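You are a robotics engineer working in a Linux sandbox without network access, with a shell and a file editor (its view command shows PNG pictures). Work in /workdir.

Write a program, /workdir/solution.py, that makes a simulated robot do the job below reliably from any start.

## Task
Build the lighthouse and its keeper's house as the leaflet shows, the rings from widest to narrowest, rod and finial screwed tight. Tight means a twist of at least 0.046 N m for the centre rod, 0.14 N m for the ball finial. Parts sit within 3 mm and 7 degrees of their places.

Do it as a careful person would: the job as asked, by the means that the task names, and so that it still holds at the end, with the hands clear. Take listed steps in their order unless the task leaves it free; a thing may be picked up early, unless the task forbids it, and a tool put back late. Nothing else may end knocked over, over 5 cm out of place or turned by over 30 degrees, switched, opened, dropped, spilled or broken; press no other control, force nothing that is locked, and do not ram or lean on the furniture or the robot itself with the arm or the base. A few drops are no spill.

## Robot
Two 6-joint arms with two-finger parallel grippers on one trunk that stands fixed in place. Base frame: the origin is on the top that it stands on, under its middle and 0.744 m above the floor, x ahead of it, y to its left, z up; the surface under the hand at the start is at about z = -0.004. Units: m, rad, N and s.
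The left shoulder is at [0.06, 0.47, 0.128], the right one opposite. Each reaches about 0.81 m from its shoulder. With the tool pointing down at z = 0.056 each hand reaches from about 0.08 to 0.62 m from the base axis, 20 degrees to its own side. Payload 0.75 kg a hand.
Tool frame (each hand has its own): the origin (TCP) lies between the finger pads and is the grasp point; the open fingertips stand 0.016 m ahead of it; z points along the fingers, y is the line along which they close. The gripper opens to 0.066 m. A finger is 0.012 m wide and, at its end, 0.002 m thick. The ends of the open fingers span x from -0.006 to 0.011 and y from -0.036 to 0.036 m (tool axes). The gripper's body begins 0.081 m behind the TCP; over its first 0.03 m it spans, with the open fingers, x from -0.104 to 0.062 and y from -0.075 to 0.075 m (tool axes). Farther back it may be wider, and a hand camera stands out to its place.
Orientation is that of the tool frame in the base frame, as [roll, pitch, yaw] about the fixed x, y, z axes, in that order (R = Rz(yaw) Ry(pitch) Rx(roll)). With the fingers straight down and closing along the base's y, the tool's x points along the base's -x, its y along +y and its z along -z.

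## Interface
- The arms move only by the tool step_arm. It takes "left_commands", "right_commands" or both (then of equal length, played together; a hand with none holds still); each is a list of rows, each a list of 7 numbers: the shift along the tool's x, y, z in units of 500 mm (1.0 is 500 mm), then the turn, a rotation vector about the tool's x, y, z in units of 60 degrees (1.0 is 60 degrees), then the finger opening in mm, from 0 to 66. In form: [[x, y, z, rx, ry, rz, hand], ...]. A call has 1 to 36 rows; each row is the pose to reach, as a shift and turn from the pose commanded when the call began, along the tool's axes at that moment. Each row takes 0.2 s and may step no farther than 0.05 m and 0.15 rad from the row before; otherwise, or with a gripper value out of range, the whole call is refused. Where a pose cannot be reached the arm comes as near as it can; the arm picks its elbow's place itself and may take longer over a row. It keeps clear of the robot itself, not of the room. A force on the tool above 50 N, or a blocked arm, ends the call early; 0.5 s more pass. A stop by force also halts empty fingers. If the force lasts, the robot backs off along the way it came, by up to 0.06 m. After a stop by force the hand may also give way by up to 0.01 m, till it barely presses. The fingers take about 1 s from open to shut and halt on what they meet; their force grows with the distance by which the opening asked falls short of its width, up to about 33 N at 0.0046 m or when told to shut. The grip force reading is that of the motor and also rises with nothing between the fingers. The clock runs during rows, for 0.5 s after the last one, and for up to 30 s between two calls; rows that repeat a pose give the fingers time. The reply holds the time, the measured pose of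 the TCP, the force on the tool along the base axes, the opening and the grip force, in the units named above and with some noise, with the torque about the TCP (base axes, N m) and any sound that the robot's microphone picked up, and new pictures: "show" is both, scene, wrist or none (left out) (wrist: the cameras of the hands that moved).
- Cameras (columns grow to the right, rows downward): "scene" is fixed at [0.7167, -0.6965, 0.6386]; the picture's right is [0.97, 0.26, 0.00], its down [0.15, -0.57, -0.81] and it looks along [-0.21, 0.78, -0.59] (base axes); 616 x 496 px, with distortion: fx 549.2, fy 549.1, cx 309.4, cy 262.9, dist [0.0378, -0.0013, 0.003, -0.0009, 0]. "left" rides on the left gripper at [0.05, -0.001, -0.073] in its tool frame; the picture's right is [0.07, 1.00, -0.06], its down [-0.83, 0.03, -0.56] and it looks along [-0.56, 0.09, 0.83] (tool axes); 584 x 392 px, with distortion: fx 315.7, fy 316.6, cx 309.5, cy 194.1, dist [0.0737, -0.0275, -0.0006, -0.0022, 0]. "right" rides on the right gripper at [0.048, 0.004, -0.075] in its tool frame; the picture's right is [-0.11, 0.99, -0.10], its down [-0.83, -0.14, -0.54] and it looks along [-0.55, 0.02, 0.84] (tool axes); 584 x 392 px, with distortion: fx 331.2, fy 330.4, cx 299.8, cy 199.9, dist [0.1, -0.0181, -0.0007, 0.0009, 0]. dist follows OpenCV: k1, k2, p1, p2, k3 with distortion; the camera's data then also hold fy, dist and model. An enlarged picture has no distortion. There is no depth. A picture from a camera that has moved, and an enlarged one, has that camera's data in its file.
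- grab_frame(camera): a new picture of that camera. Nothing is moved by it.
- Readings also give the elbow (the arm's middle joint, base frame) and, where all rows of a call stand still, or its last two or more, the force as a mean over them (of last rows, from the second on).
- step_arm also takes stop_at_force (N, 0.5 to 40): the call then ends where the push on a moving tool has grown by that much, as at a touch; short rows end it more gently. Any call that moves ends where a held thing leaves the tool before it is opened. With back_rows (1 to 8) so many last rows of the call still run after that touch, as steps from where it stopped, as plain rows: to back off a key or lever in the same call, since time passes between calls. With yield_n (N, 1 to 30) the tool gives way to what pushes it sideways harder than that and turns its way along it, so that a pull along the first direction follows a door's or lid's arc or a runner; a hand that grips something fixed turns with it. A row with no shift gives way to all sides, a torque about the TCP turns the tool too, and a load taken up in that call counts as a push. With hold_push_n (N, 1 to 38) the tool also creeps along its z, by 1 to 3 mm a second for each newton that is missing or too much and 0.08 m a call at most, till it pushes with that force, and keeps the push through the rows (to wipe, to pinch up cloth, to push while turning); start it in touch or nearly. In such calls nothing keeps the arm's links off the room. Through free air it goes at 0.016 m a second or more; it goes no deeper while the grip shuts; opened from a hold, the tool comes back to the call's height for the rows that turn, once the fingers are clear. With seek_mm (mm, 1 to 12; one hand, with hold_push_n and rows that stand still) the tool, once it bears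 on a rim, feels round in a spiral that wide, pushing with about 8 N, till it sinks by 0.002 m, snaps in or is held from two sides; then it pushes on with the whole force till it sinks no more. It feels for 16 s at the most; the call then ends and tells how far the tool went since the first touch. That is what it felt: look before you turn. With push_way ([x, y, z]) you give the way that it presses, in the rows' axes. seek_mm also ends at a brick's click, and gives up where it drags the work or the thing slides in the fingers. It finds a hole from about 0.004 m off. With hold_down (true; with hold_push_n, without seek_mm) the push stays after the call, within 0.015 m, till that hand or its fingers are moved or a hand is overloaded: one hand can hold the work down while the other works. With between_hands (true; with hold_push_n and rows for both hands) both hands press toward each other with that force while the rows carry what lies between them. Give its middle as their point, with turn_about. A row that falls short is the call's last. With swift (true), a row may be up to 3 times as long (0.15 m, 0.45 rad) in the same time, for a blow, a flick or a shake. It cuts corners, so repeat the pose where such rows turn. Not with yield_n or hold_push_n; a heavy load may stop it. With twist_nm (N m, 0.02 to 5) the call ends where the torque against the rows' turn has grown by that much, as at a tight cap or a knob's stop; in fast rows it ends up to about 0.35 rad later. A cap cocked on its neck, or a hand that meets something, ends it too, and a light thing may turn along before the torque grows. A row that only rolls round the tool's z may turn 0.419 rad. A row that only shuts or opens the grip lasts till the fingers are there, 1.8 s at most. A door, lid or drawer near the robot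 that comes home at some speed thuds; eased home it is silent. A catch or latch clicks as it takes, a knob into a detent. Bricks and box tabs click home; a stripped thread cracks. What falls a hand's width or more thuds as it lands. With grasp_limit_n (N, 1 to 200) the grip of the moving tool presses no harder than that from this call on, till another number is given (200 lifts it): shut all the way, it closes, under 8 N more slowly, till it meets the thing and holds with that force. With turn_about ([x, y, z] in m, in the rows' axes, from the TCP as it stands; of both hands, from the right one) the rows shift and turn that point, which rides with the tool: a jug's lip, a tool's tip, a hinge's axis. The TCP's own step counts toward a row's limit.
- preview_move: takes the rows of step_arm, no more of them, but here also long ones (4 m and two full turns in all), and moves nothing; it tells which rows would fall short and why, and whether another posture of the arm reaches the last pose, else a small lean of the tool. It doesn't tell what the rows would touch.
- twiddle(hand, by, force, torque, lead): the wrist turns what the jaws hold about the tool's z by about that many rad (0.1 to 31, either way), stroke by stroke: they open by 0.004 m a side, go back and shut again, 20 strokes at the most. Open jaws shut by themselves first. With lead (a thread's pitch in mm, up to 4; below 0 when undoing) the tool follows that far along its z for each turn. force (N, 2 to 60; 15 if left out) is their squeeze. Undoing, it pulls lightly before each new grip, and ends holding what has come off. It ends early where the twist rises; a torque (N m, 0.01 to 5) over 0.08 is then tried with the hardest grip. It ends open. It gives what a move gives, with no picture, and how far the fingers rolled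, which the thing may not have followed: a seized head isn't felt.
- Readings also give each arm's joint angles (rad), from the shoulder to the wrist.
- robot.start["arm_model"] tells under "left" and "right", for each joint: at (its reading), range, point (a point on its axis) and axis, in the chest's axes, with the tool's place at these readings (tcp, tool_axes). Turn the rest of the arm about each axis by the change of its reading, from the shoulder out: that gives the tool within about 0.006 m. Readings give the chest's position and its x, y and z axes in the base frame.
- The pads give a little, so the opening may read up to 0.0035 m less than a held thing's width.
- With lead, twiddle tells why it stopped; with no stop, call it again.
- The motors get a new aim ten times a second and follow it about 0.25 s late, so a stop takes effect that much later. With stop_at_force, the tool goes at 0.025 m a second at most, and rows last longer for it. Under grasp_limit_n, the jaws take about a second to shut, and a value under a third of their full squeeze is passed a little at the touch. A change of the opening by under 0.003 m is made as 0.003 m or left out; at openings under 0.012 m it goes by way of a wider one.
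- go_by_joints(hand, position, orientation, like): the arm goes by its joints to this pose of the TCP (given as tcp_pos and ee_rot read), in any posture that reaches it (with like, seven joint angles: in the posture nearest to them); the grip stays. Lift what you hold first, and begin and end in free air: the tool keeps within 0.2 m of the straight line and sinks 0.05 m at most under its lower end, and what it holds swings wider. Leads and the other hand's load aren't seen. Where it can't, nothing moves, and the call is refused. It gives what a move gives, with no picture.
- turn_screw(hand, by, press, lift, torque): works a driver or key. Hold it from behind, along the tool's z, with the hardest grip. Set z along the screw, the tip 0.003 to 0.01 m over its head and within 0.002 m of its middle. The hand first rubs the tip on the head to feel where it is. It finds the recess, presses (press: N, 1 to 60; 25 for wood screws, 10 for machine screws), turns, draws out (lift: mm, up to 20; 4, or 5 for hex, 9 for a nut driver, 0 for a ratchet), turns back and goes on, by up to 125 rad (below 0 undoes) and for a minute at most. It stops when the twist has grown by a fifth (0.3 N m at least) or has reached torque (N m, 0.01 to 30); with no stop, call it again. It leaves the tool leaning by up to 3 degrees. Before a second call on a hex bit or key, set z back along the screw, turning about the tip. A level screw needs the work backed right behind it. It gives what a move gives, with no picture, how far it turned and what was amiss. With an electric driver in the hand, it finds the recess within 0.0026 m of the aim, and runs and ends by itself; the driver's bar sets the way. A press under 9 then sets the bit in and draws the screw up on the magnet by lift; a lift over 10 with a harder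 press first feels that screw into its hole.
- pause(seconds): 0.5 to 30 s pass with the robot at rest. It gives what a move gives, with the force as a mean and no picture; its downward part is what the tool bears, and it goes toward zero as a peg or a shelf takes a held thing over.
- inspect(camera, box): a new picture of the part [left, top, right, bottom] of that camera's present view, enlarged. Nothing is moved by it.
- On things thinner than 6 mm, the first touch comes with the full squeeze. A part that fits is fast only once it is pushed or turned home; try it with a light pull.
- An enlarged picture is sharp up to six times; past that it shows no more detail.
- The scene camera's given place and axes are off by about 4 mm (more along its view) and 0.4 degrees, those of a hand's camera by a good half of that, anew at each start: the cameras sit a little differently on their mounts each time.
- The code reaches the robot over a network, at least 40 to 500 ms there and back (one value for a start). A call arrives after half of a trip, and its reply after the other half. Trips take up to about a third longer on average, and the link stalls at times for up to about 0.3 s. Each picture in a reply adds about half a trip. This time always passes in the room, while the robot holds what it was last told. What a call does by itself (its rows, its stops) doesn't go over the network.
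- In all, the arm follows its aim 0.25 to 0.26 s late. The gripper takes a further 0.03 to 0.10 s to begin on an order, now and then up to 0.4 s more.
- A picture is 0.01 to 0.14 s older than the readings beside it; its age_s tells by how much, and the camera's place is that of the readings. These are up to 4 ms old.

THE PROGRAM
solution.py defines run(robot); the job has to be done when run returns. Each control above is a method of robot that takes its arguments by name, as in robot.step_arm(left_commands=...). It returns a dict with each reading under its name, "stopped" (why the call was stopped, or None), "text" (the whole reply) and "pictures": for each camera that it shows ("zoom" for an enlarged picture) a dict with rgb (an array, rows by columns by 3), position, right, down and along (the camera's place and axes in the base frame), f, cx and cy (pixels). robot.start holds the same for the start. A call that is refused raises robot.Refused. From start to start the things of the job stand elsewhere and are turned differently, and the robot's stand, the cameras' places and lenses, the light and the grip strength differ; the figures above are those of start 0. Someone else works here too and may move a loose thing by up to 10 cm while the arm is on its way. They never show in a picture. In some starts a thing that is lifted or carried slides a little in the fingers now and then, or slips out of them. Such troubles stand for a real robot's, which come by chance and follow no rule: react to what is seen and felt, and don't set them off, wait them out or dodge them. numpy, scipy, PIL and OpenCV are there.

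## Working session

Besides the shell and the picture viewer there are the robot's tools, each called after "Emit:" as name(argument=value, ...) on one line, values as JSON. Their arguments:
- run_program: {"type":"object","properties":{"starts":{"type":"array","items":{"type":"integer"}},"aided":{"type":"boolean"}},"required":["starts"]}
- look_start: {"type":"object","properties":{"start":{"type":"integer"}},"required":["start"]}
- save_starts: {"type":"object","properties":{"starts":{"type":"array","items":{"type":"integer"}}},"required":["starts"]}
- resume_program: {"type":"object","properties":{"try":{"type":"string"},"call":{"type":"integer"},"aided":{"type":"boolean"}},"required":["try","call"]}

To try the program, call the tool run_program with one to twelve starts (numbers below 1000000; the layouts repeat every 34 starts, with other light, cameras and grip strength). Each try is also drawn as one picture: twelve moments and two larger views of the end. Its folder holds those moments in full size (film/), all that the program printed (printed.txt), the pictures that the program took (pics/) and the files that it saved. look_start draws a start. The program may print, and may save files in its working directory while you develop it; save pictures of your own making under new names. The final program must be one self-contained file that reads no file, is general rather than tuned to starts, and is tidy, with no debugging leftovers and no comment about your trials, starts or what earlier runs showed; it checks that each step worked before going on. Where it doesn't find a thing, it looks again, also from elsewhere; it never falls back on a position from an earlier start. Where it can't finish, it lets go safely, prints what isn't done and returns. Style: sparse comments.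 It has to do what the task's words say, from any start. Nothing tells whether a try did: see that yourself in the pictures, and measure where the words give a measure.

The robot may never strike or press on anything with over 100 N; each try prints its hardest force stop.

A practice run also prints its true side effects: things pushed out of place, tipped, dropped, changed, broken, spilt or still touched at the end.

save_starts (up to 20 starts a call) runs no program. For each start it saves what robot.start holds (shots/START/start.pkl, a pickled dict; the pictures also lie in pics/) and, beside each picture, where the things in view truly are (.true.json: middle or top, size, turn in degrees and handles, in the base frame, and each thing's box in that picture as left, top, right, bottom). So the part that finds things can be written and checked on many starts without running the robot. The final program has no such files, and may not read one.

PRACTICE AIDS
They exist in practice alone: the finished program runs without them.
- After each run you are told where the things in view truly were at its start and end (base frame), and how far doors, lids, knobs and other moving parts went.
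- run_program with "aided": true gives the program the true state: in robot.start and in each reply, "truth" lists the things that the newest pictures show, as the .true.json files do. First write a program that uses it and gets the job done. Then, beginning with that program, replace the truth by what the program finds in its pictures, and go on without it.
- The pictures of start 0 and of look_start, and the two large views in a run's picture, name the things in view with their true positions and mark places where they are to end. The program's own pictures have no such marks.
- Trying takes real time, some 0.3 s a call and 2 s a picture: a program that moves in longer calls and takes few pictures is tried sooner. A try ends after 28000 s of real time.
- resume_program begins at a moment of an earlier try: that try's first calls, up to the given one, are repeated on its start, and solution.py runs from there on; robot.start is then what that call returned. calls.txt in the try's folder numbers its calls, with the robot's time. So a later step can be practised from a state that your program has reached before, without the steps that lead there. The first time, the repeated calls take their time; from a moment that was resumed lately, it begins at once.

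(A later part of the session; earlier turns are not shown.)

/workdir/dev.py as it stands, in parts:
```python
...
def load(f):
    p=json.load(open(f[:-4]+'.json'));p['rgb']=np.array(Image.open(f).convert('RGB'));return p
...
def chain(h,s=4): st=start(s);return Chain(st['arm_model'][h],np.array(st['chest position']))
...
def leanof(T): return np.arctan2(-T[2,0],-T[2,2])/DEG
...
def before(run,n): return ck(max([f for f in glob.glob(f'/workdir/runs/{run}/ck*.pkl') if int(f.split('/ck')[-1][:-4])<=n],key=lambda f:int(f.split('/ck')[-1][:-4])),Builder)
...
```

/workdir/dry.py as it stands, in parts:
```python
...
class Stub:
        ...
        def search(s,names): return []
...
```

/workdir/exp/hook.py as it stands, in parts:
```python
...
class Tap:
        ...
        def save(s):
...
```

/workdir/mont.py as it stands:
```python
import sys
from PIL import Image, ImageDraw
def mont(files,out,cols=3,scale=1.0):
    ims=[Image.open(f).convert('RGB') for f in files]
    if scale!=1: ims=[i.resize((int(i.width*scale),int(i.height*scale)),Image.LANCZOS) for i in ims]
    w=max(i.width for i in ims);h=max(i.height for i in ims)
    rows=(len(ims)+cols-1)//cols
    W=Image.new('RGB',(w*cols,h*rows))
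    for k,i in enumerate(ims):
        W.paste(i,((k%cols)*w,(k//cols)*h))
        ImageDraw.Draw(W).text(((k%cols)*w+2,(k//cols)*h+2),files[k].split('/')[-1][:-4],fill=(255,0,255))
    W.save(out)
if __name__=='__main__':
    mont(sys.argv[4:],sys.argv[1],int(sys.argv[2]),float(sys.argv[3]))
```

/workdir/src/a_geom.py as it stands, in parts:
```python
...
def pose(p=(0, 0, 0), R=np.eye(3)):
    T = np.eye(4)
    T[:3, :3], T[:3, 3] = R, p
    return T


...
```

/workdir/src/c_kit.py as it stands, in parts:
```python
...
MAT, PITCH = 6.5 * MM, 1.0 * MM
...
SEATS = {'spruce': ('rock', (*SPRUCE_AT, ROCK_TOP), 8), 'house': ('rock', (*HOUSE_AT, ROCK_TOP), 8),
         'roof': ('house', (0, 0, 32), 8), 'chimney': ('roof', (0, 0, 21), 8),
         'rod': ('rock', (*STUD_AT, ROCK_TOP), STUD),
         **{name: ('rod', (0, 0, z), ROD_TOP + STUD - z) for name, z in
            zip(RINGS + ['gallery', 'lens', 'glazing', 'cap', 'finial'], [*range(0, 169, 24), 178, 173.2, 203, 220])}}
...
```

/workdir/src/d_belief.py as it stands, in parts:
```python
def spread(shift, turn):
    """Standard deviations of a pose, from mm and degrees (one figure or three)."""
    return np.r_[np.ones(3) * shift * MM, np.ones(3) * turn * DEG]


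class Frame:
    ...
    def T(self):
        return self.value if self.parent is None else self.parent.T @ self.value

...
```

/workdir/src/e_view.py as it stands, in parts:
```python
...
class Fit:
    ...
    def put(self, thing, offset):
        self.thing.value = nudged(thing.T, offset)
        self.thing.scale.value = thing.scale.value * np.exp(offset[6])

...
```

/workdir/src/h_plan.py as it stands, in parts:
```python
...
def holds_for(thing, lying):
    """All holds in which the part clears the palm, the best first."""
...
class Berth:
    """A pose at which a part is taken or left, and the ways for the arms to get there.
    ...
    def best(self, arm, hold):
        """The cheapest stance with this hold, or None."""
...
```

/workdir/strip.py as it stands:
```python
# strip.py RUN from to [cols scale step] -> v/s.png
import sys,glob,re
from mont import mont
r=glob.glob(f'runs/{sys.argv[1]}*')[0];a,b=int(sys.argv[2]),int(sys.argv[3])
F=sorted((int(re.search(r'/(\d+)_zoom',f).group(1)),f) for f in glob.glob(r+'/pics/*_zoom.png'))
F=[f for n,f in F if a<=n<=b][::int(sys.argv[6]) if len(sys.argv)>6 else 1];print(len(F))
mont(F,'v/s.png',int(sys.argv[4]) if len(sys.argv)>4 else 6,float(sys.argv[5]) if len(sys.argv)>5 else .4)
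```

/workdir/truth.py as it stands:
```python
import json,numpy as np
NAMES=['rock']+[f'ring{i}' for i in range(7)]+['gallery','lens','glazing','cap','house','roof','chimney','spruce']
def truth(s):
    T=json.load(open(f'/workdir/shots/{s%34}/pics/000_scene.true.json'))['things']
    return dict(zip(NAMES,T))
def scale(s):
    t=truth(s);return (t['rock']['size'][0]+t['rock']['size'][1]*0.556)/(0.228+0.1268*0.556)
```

View /workdir/v/s.png

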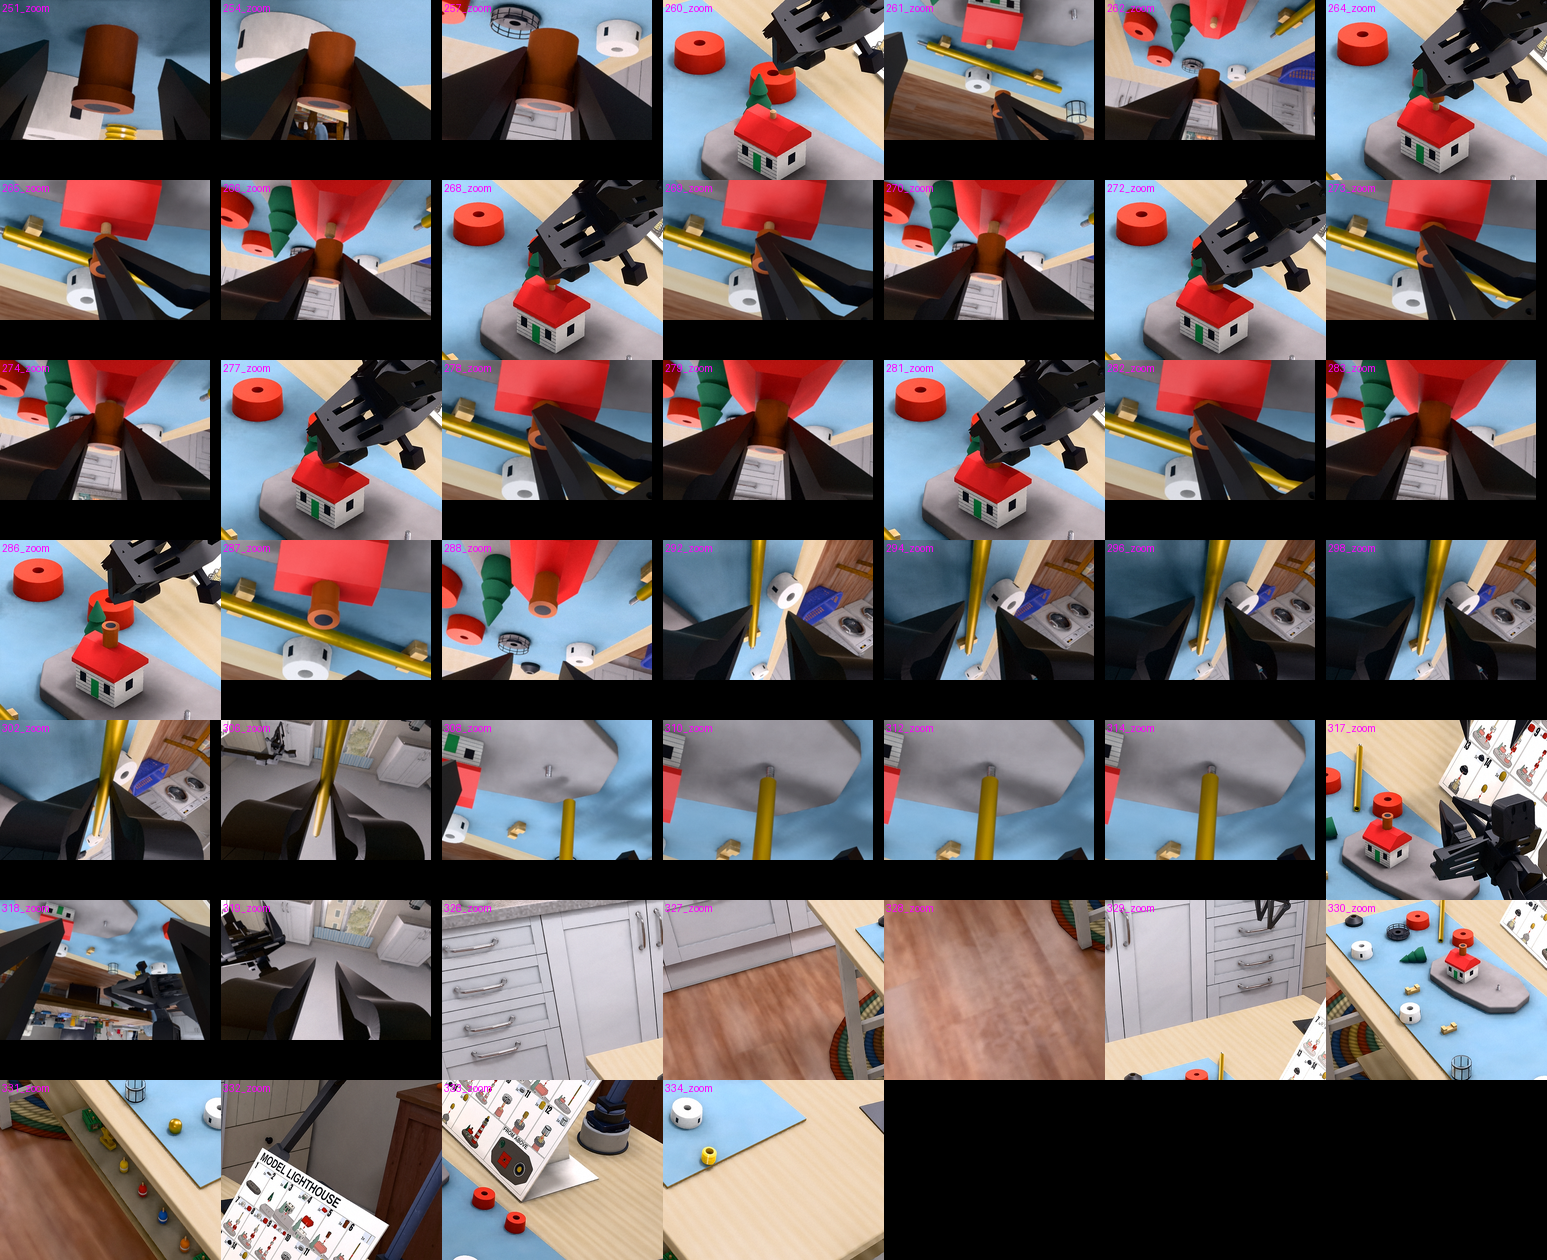

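```bash
cd /workdir; python3 strip.py 034_start214 335 900 8 .3 6
```

```text
53
```

View /workdir/v/s.png

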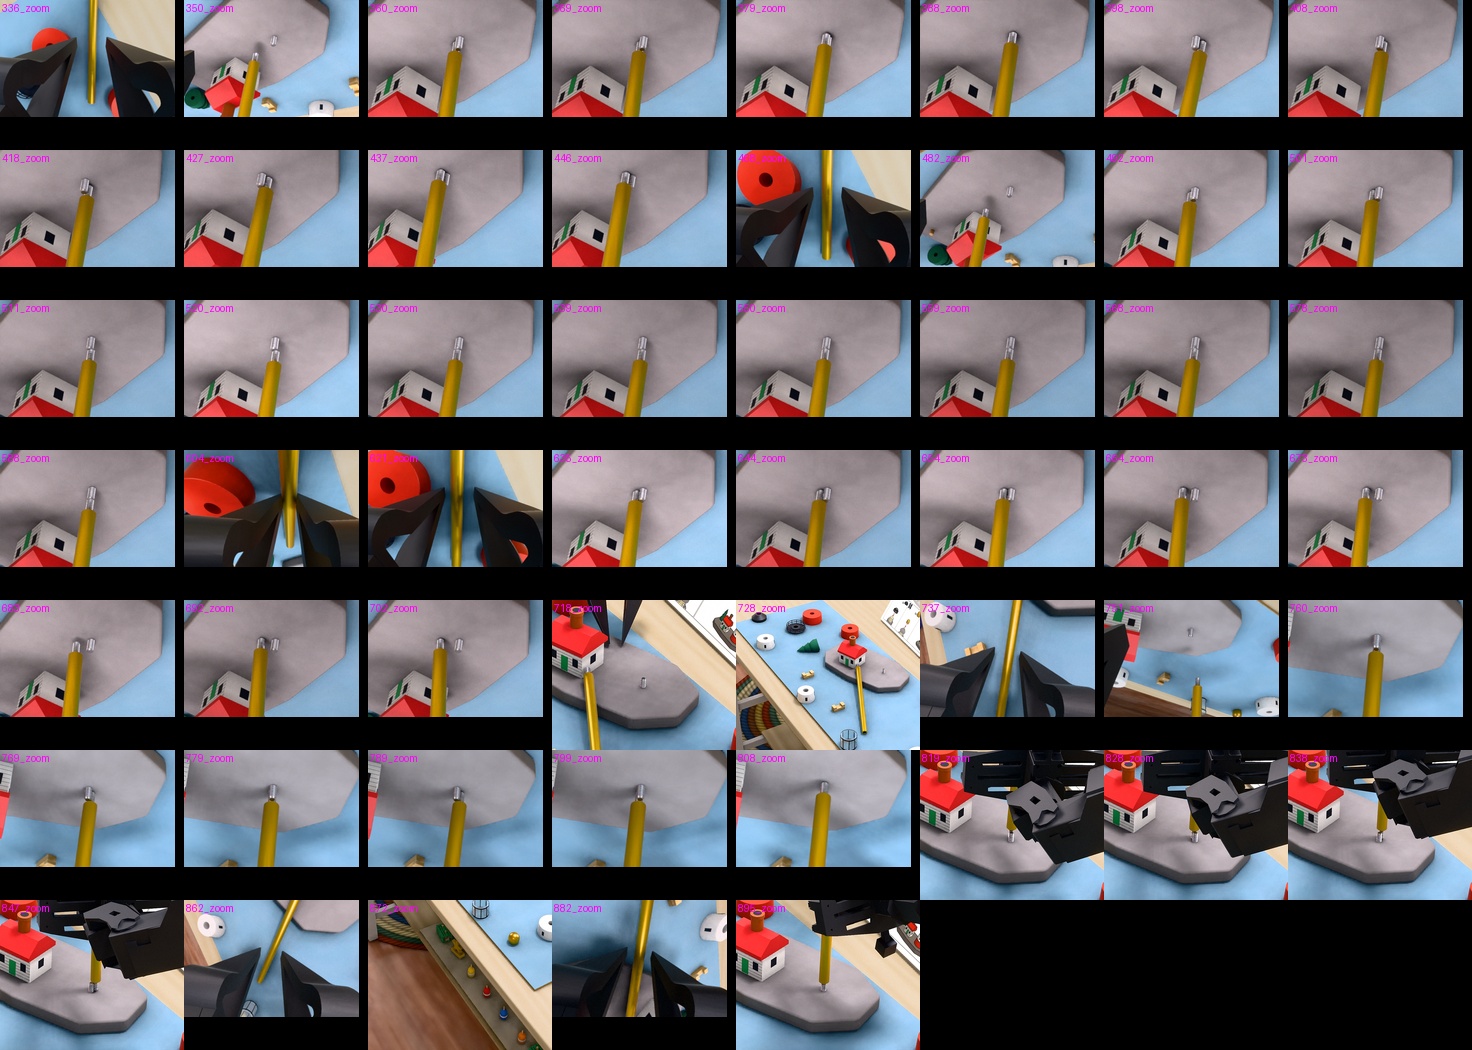

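```bash
cd /workdir; python3 - <<'E'
from PIL import Image
W=Image.new('RGB',(1500,900))
for k,s in enumerate([204,205,206,207,208,209,210,211,212,213,215]):
    import glob,re
    F=sorted((int(re.search(r'/(\d+)_zoom',f).group(1)),f) for f in glob.glob(f'runs/034_start{s}/pics/*_zoom.png'))
    im=Image.open(F[-1][1]).convert('RGB');W.paste(im.resize((375,300),Image.LANCZOS),(k%4*375,k//4*300))
W.save('v/s.png')
E
```

```text
(no output)
```

View /workdir/v/s.png

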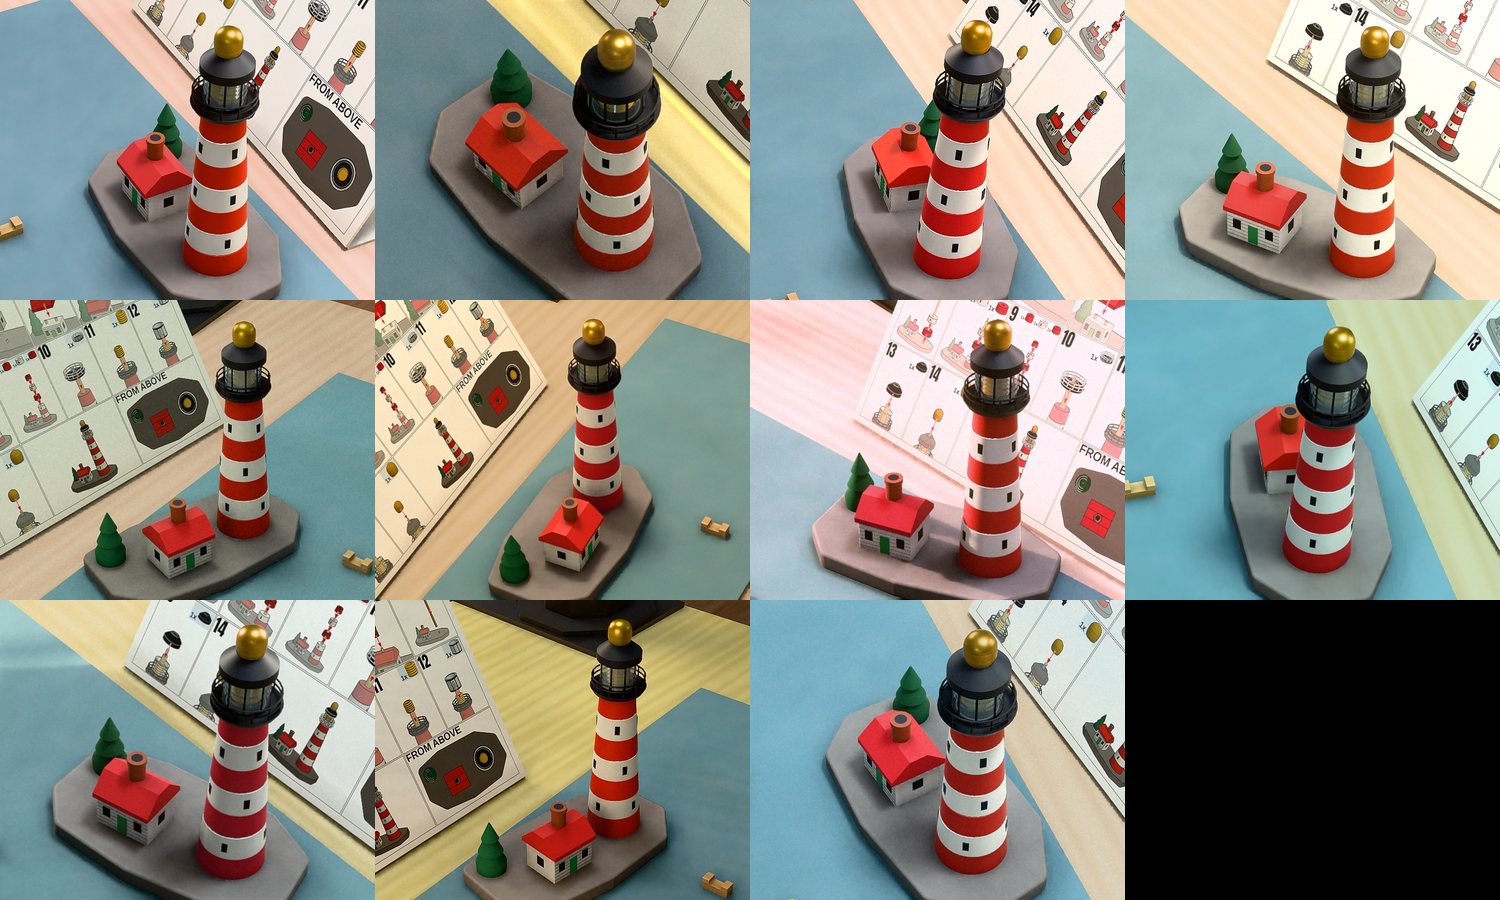

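```bash
cd /workdir; cp solution.py old/solution_r034.py; for s in 207 211 215; do ls runs/034_start$s/pics | sort -n | tail -1; done; python3 strip.py 034_start211 880 975 8 .3 3; cp v/s.png v/a.png; python3 strip.py 034_start207 795 945 9 .3 1
```

```text
1076_zoom.png
1034_zoom.png
1252_zoom.png
9
82
```

View /workdir/v/s.png

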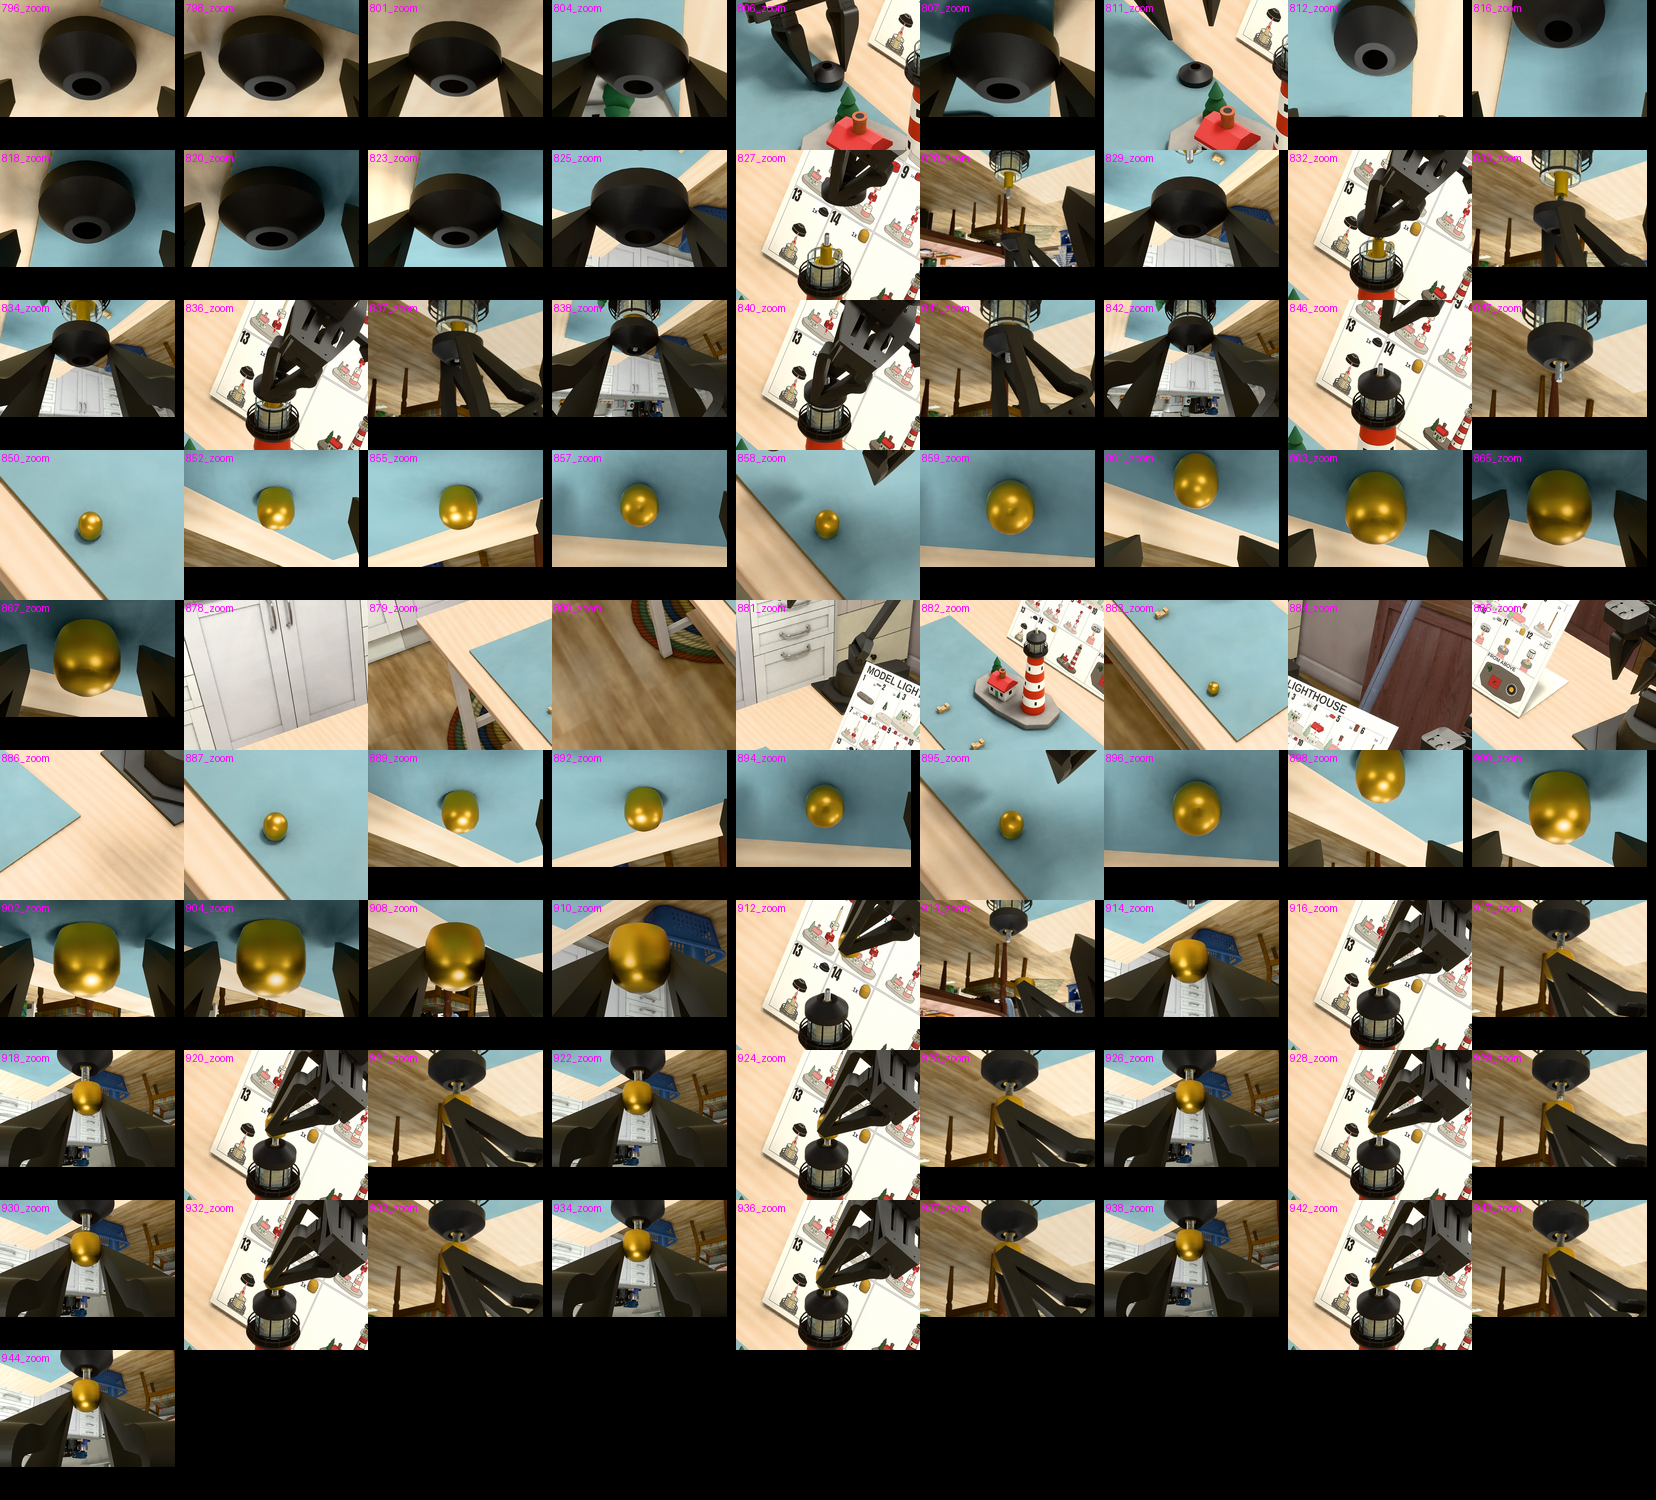

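```bash
cd /workdir; python3 strip.py 034_start207 945 1076 9 .3 2; cp v/s.png v/a.png; ls runs/034_start211/film; python3 mont.py v/s.png 2 1.0 runs/034_start211/film/10_* runs/034_start211/film/11_*; awk '$1>880 {printf "%s:%d%s ", $1,$2,substr($4,1,1)}' runs/034_start207/calls.txt
```

```text
21
00_0s.png
01_60s.png
02_103s.png
03_168s.png
04_272s.png
05_464s.png
06_655s.png
07_909s.png
08_1132s.png
09_1394s.png
10_1635s.png
11_1939s.png
881:1535i 882:1536i 883:1536i 884:1538s 885:1538i 886:1538i 887:1538i 888:1540s 889:1542s 890:1542i 891:1542i 892:1543i 893:1562s 894:1566s 895:1567i 896:1570s 897:1570i 898:1572s 899:1574s 900:1579s 901:1579i 902:1580i 903:1580i 904:1583s 905:1583i 906:1588s 907:1588i 908:1590s 909:1592s 910:1600s 911:1604s 912:1605s 913:1605i 914:1613s 915:1616s 916:1616i 917:1618s 918:1620s 919:1628s 920:1632s 921:1633s 922:1633i 923:1641s 924:1645s 925:1645i 926:1647s 927:1649s 928:1657s 929:1661s 930:1662s 931:1662i 932:1671s 933:1674s 934:1674i 935:1676s 936:1678s 937:1686s 938:1690s 939:1691s 940:1691i 941:1699s 942:1703s 943:1703i 944:1705s 945:1707s 946:1715s 947:1718s 948:1719s 949:1719i 950:1728s 951:1731s 952:1731i 953:1733s 954:1735s 955:1743s 956:1747s 957:1748s 958:1748i 959:1756s 960:1759s 961:1759i 962:1761s 963:1763s 964:1771s 965:1774s 966:1775s 967:1778s 968:1781s 969:1781i 970:1781i 971:1804s 972:1805s 973:1806g 974:1809s 975:1810g 976:1810i 977:1815s 978:1815i 979:1817s 980:1818s 981:1824s 982:1824i 983:1824i 984:1824i 985:1827s 986:1827i 987:1829s 988:1831s 989:1833s 990:1833i 991:1837s 992:1837i 993:1838s 994:1840s 995:1843s 996:1844s 997:1844i 998:1847s 999:1847i 1000:1849s 1001:1850s 1002:1853s 1003:1854s 1004:1854i 1005:1857s 1006:1859s 1007:1862s 1008:1862i 1009:1862i 1010:1867s 1011:1875s 1012:1875i 
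```

View /workdir/v/a.png

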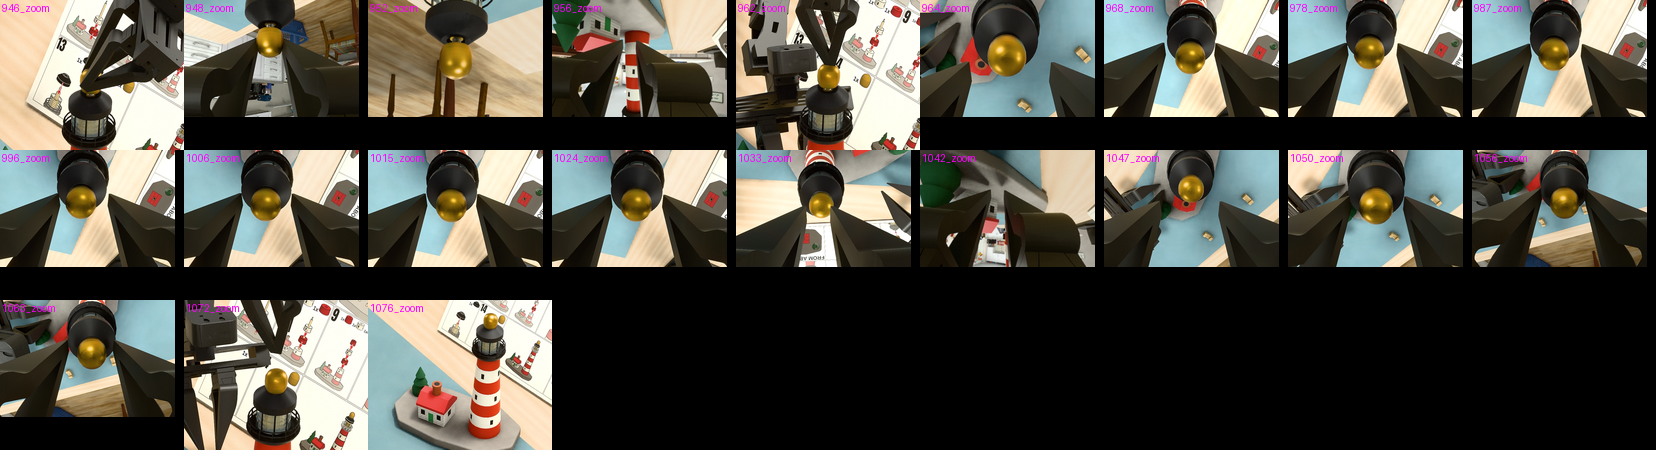

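View /workdir/v/s.png

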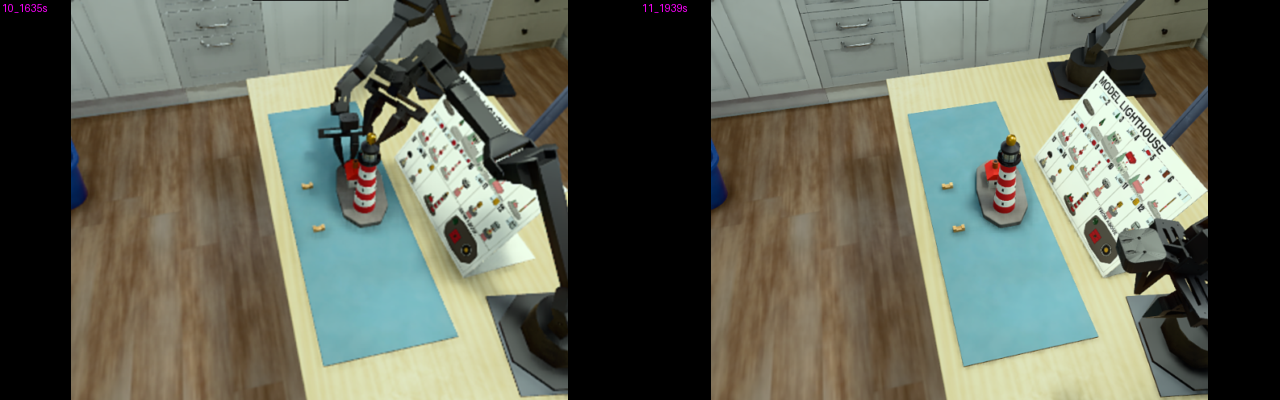

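```bash
cd /workdir; python3 - <<'E'
import glob,re,json
from mont import mont
out=[]
for s in (204,210,215):
    F=sorted((int(re.search(r'/(\d+)_zoom',f).group(1)),f) for f in glob.glob(f'runs/034_start{s}/pics/*_zoom.png'))
    N=[n for n,_ in F]
    k=20
    while k<len(N)-8:
        if N[k+6]-N[k]==6:
            j=k
            while N[j+1]==N[j]+1: j+=1
            print(s,N[k-4:k+1],N[j]);out+=[f for _,f in F[k-3:k]+F[j:j+4]];k=j
        k+=1
F=sorted((int(re.search(r'/(\d+)_zoom',f).group(1)),f) for f in glob.glob(f'runs/034_start211/pics/*_zoom.png'))
N=[n for n,_ in F];out+=[f for n,f in F if 822<n<880][-21::3]
mont(out,'v/s.png',7,.34)
E
```

```text
204 [513, 516, 518, 521, 531] 540
210 [514, 518, 520, 522, 533] 542
215 [134, 137, 138, 142, 148] 157
```

View /workdir/v/s.png

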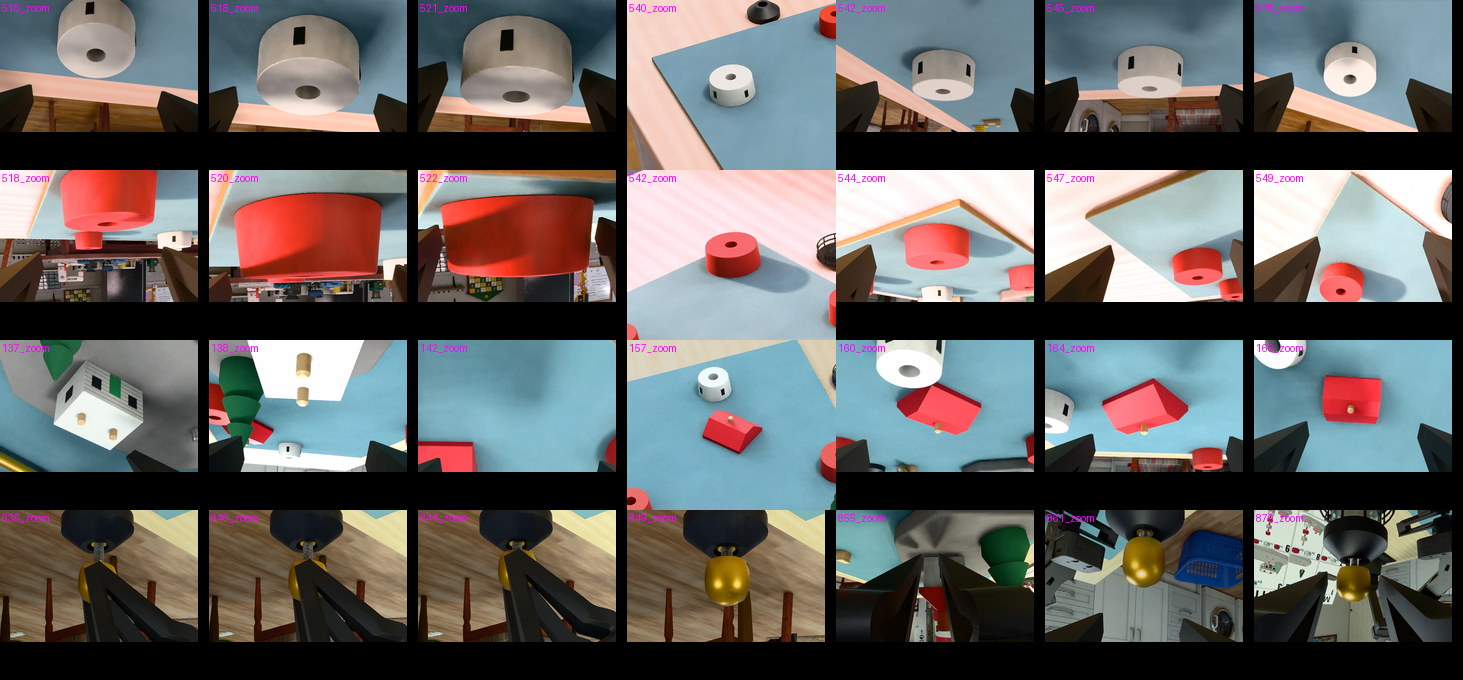

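```bash
cd /workdir; python3 strip.py 034_start215 850 965 9 .28 1
```

```text
61
```

View /workdir/v/s.png

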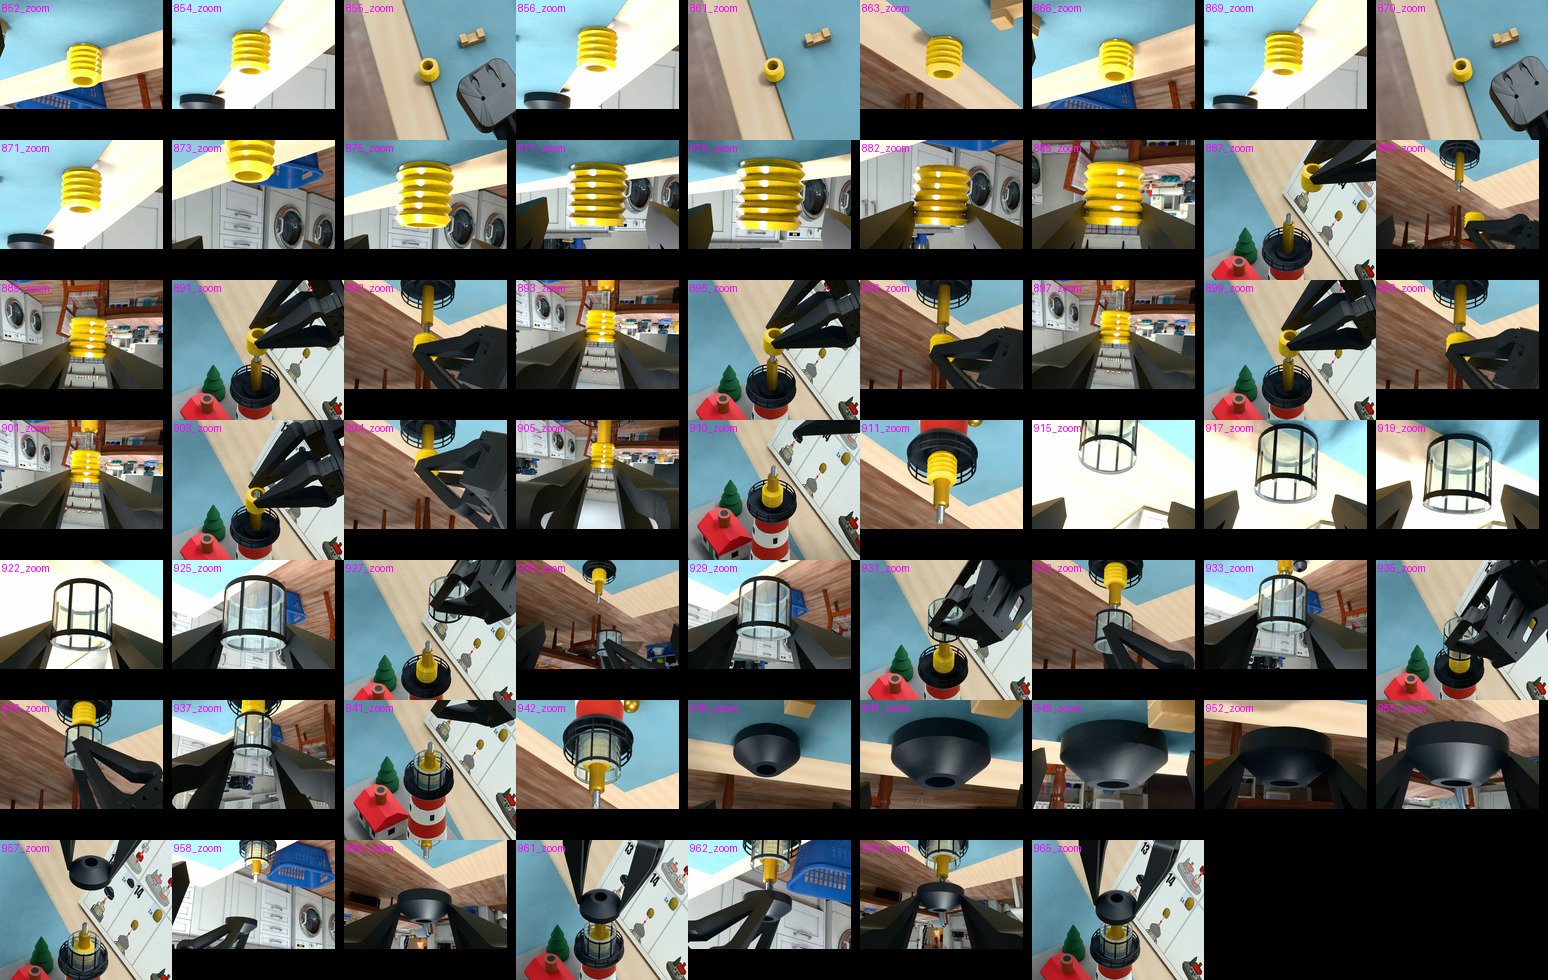

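```bash
cd /workdir; cat t10.py t20.py py; grep -n "^def \|^class " dev.py
```

```text
from dev import *
L=pickle.load(open('layouts.pkl','rb'))
def world(s):
    c=Finder(SimpleNamespace(start=start(s)));c.scale.value=kscale(s);c.table.value=L[s]['table']
    for n,T in L[s].items():
        if n!='table': c.put(n,T,spread(1,1))
    for n in('mat','leaflet'): c.things[n].value[2,3]=0
    if 'finial' in c.things: f=c.things['finial'];c.put('finial',pose((*f.T[:2,3],c.level(f.T[None,:3,3])[0])),spread(1,1))
    m=c.things['mat'];r=c.put('rod',m.place(84.5,7.5+114),spread(1,1));y=yaw_of(m.T)-np.pi/2;z=c.table.T[2,3]+MAT
    c.put('rod',pose((*r.T[:2,3],z+0.0155),rz(y)@ry(np.pi/2)),spread(1,1));c.put('rests',pose((*r.T[:2,3],z),rz(y)),spread(1,1))
    return c
def go(s):
    seed=s//100;s%=100
    if L[s] is None or 'rod' not in L[s]: return f'{s} -'
    c=world(s);o=[];t0=time.time();c.__class__=Builder
    if seed:
        g=np.random.default_rng(seed*100+s);lf=c.things['leaflet'];lf.value=nudged(lf.value,spread((12,12,0),(0,0,3))*g.normal(size=6))
        c.table.value=nudged(c.table.value,spread((12,12,5),(0,0,1))*g.normal(size=6))
    for n,(on,at,run) in SEATS.items():
        if n not in c.things: continue
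        t=c.things[n];tg=c.berth(t);T=tg.T;src=Berth(c,t,t.T);r='';c1=0
        try:
            pick,b=route(c,src,tg)
            if b is not tg: r=pick.arm.side[0]+'>'+'R'*int(c.on_rock(b.T[None,:3,3])[0]);c1=transfer(c,src,b)[0];src=b
            cost,pick=transfer(c,src,tg)
            if max(cost,c1)>6 or 'R' in r: o.append(f"{n[:2]+n[-1]}:{r}{pick.arm.side[0]}{leanof(pick.grasp):.0f}({c1:.0f},{cost:.0f})")
        except Setback: o.append(n+':FAIL')
        c.put(n,T,spread(1,1),c.things[on])
        if n in SCREWED:
            P=c.around(n,0.003,0.03)
            a,g,br=widest_swing(c,t,3 if n=='finial' else 190,6,HOLDS[n][2]+14,P)
            o.append(f'[{a.side[0]}{len(g)*6-12} L{g[0].lean/DEG:.0f}'+(f' b{br.cost:.1f} s{c.sight(br.arm.camera,P,[t,t.root],br.arm.true_pose(br.path[0])@br.arm.camera.value):.1f}]' if br else ' NOBRACE]'))
    return f'{seed*100+s} {time.time()-t0:.0f}s '+' '.join(o)
if __name__=='__main__':
    from multiprocessing import Pool
    with Pool(2) as P:
        for r in P.imap(go,list(map(int,sys.argv[1:])) or range(34)): print(r,flush=True)
from dev import *
# can each upset part be brought home?
for n in sys.argv[1:]:
    n=n.replace('_',' ');k=int([l for l in open('runs/031_start160/log.txt') if l.strip().endswith('STEP '+n)][-1].split()[0][1:])
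    W=ways_to_lie(n,True);seen=[]
    for w in W[2::24]+W[-1:]:
        if any(norm(w[2,:3]-s)<.01 for s in seen): continue
        seen.append(w[2,:3]);c=before('031_start160',k);t=c.things[n];c.put(n,shifted(w,(.52,-.3,c.table.T[2,3]+MAT)),spread(1,1));tg=c.berth(t);o=[];t0=time.time()
        try:
          for j in range(4):
            src=Berth(c,t,t.T);st,b=route(c,src,tg);o.append(f'{st.arm.side[0]}{leanof(st.grasp):.0f}({transfer(c,src,b)[0]:.0f})')
            if b is tg: break
            c.put(n,b.T,spread(1,1))
        except Setback: o.append('FAIL')
        print(n,w[2,:3],o,'%.0fs'%(time.time()-t0),flush=True)
#!/bin/bash
cd /workdir; PYTHONPATH=/workdir:$PYTHONPATH exec python3 "$@"
6:def kscale(s): return tscale(s)*0.9625*MM
7:def load(f):
9:def sheet(ims,out,cols):
14:def logpics(run):
19:def meas(r,h): return pose(r[h+'_tcp_pos'],Rotation.from_euler('xyz',r[h+'_ee_rot']).as_matrix())
20:def start(s): return pickle.load(open(f'/workdir/shots/{s}/start.pkl','rb'))
21:def chain(h,s=4): st=start(s);return Chain(st['arm_model'][h],np.array(st['chest position']))
22:def pano(s):
26:def tru(s): return dict(zip(NEW,truth(s).values()))
27:def draw(view,things,others=(),im=None):
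32:def ck(path,cls=None):
37:def topview(c,extra=(),k=700):
46:def last(run,cls=None): return ck(max(glob.glob(f'/workdir/runs/{run}/ck*.pkl'),key=lambda f:int(f.split('/ck')[-1][:-4])),cls or Builder)
47:def leanof(T): return np.arctan2(-T[2,0],-T[2,2])/DEG
48:def why(c,b,arm,hold):
58:def explain(c,name,mc=9):
64:def shot(run,n,c):
72:def readings(run): return {n:r for n,_,r in pickle.load(open(f'/workdir/runs/{run}/log.pkl','rb'))['log']}
73:def before(run,n): return ck(max([f for f in glob.glob(f'/workdir/runs/{run}/ck*.pkl') if int(f.split('/ck')[-1][:-4])<=n],key=lambda f:int(f.split('/ck')[-1][:-4])),Builder)
74:def gaps(c,arm,q=None,lim=0.04):
82:def rawshot(run,n):
85:def repano(run,n,c):
92:def chatty(c,names,ims=None):
```

```bash
cd /workdir; sed -n 48,57p dev.py; cat > t21.py <<'E'
from dev import *
for n in sys.argv[1:]:
    n=n.replace('_',' ');k=int([l for l in open('runs/031_start160/log.txt') if l.strip().endswith('STEP '+n)][-1].split()[0][1:])
    c=before('031_start160',k);t=c.things[n]
    for m in list(c.things):
        if m in SEATS and c.things[m].parent is c.table and m!=n: del c.things[m]
    for x in (.66,.68,.7,.72):
      for z in (MAT,):
        c.level=lambda P:c.table.T[2,3]+MAT
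        c.put(n,pose((x,0,c.table.T[2,3]+z)),spread(1,1));b=Berth(c,t,t.T);o=[]
        for a in c.arms:
            S=[(round(leanof(h.T)),round(s.cost,1)) for h in holds_for(t,False) for s in [b.best(a,h)] if s];o.append(sorted(S,key=lambda s:s[1])[:3])
        print(n,x,o,flush=True)
print(c.arms[0].chain.lengths,c.arms[0].chain.low,c.arms[0].chain.high,c.arms[0].chain.crank)
E
./py t21.py lens ring_1 cap chimney gallery
```

```text
def why(c,b,arm,hold):
    opts=[(*o,g) for g in map(hold.grasp,hold.turns) for o in b.paths(arm,b.T@g)]
    if not opts: return 'reach'
    best=None
    for st,path,g in opts:
        op=min(hold.width+b.spares[-1],66)
        G=np.array([[b.obstacles[arm].gap_to(p) for p in arm.parts(q,op)] for q in path])+(0.005,0,-.004,-.004)
        if best is None or G.min()>best[0]: best=(G.min(),'fpFU'[G.min(0).argmin()],st)
    s=b.best(arm,hold)
    return f'OK{s.cost:.1f}' if s else f'{best[1]}{best[0]/MM:.0f}(s{best[2]:.0f})'
lens 0.66 [[], [(58, np.float64(6.7)), (62, np.float64(7.8)), (58, np.float64(14.4))]]
lens 0.68 [[], []]
lens 0.7 [[], []]
lens 0.72 [[], []]
ring 1 0.66 [[(62, np.float64(11.0))], [(58, np.float64(6.2)), (62, np.float64(8.0))]]
ring 1 0.68 [[], []]
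ring 1 0.7 [[], []]
ring 1 0.72 [[], []]
cap 0.66 [[], [(52, np.float64(12.7))]]
cap 0.68 [[], []]
cap 0.7 [[], []]
cap 0.72 [[], []]
chimney 0.66 [[], [(58, np.float64(9.6))]]
chimney 0.68 [[], []]
chimney 0.7 [[], []]
chimney 0.72 [[], []]
gallery 0.66 [[], []]
gallery 0.68 [[], []]
gallery 0.7 [[], []]
gallery 0.72 [[], []]
[0.31 0.3  0.2 ] [-3.05 -1.82  0.03 -3.05 -1.83 -3.05] [3.05 1.22 3.11 3.05 2.2  3.05] 0.19589027869594733
```

```bash
cd /workdir; cat > t22.py <<'E'
from dev import *
import json
R=[]
for d in sorted(glob.glob('shots/*'),key=lambda d:int(d.split('/')[1])):
    s=int(d.split('/')[1]);seen={}
    for f in glob.glob(d+'/pics/*.true.json'):
        J=json.load(open(f));J=J if isinstance(J,list) else J.get('things',J)
        for t in J: seen[(t['name'],tuple(np.round(t['centre'],3)))]=t
    for (n,p) in seen:
        r=min(np.hypot(p[0]-.06,p[1]-y) for y in(.47,-.47))
        if r>.715: R.append((round(float(r),3),s,n,tuple(map(float,p[:2]))))
for r in sorted(R)[::-1]: print(r)
L=pickle.load(open('layouts.pkl','rb'))
print(sorted([(round(float(min(np.hypot(T[0,3]-.06,T[1,3]-y) for y in(.47,-.47))),3),s) for s in range(34) if L[s] and 'finial' in L[s] for T in [L[s]['finial']]])[-5:])
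E
./py t22.py
```

```text
(0.766, 11, 'beacon lens', (0.672, 0.01))
(0.753, 12, 'beacon lens', (0.656, 0.009))
(0.752, 27, 'beacon lens', (0.711, 0.093))
(0.749, 4, 'tower ring', (0.654, 0.013))
(0.744, 27, 'tower ring', (0.676, -0.053))
(0.739, 32, 'tower ring', (0.663, 0.043))
(0.739, 12, 'tower ring', (0.702, -0.105))
(0.736, 17, 'tower ring', (0.627, 0.001))
(0.734, 28, 'beacon lens', (0.649, -0.032))
(0.734, 3, 'tower ring', (0.662, 0.05))
(0.731, 11, 'tower ring', (0.662, -0.056))
(0.73, 16, 'chimney', (0.645, 0.034))
(0.729, 29, 'chimney', (0.631, -0.017))
(0.728, 21, 'beacon lens', (0.619, -0.004))
(0.726, 10, 'tower ring', (0.632, 0.023))
(0.722, 22, 'tower ring', (0.64, -0.04))
(0.721, 14, 'tower ring', (0.661, -0.071))
(0.717, 18, 'house roof', (0.623, 0.026))
[(0.698, 21), (0.705, 24), (0.714, 23), (0.742, 26), (0.753, 31)]
```

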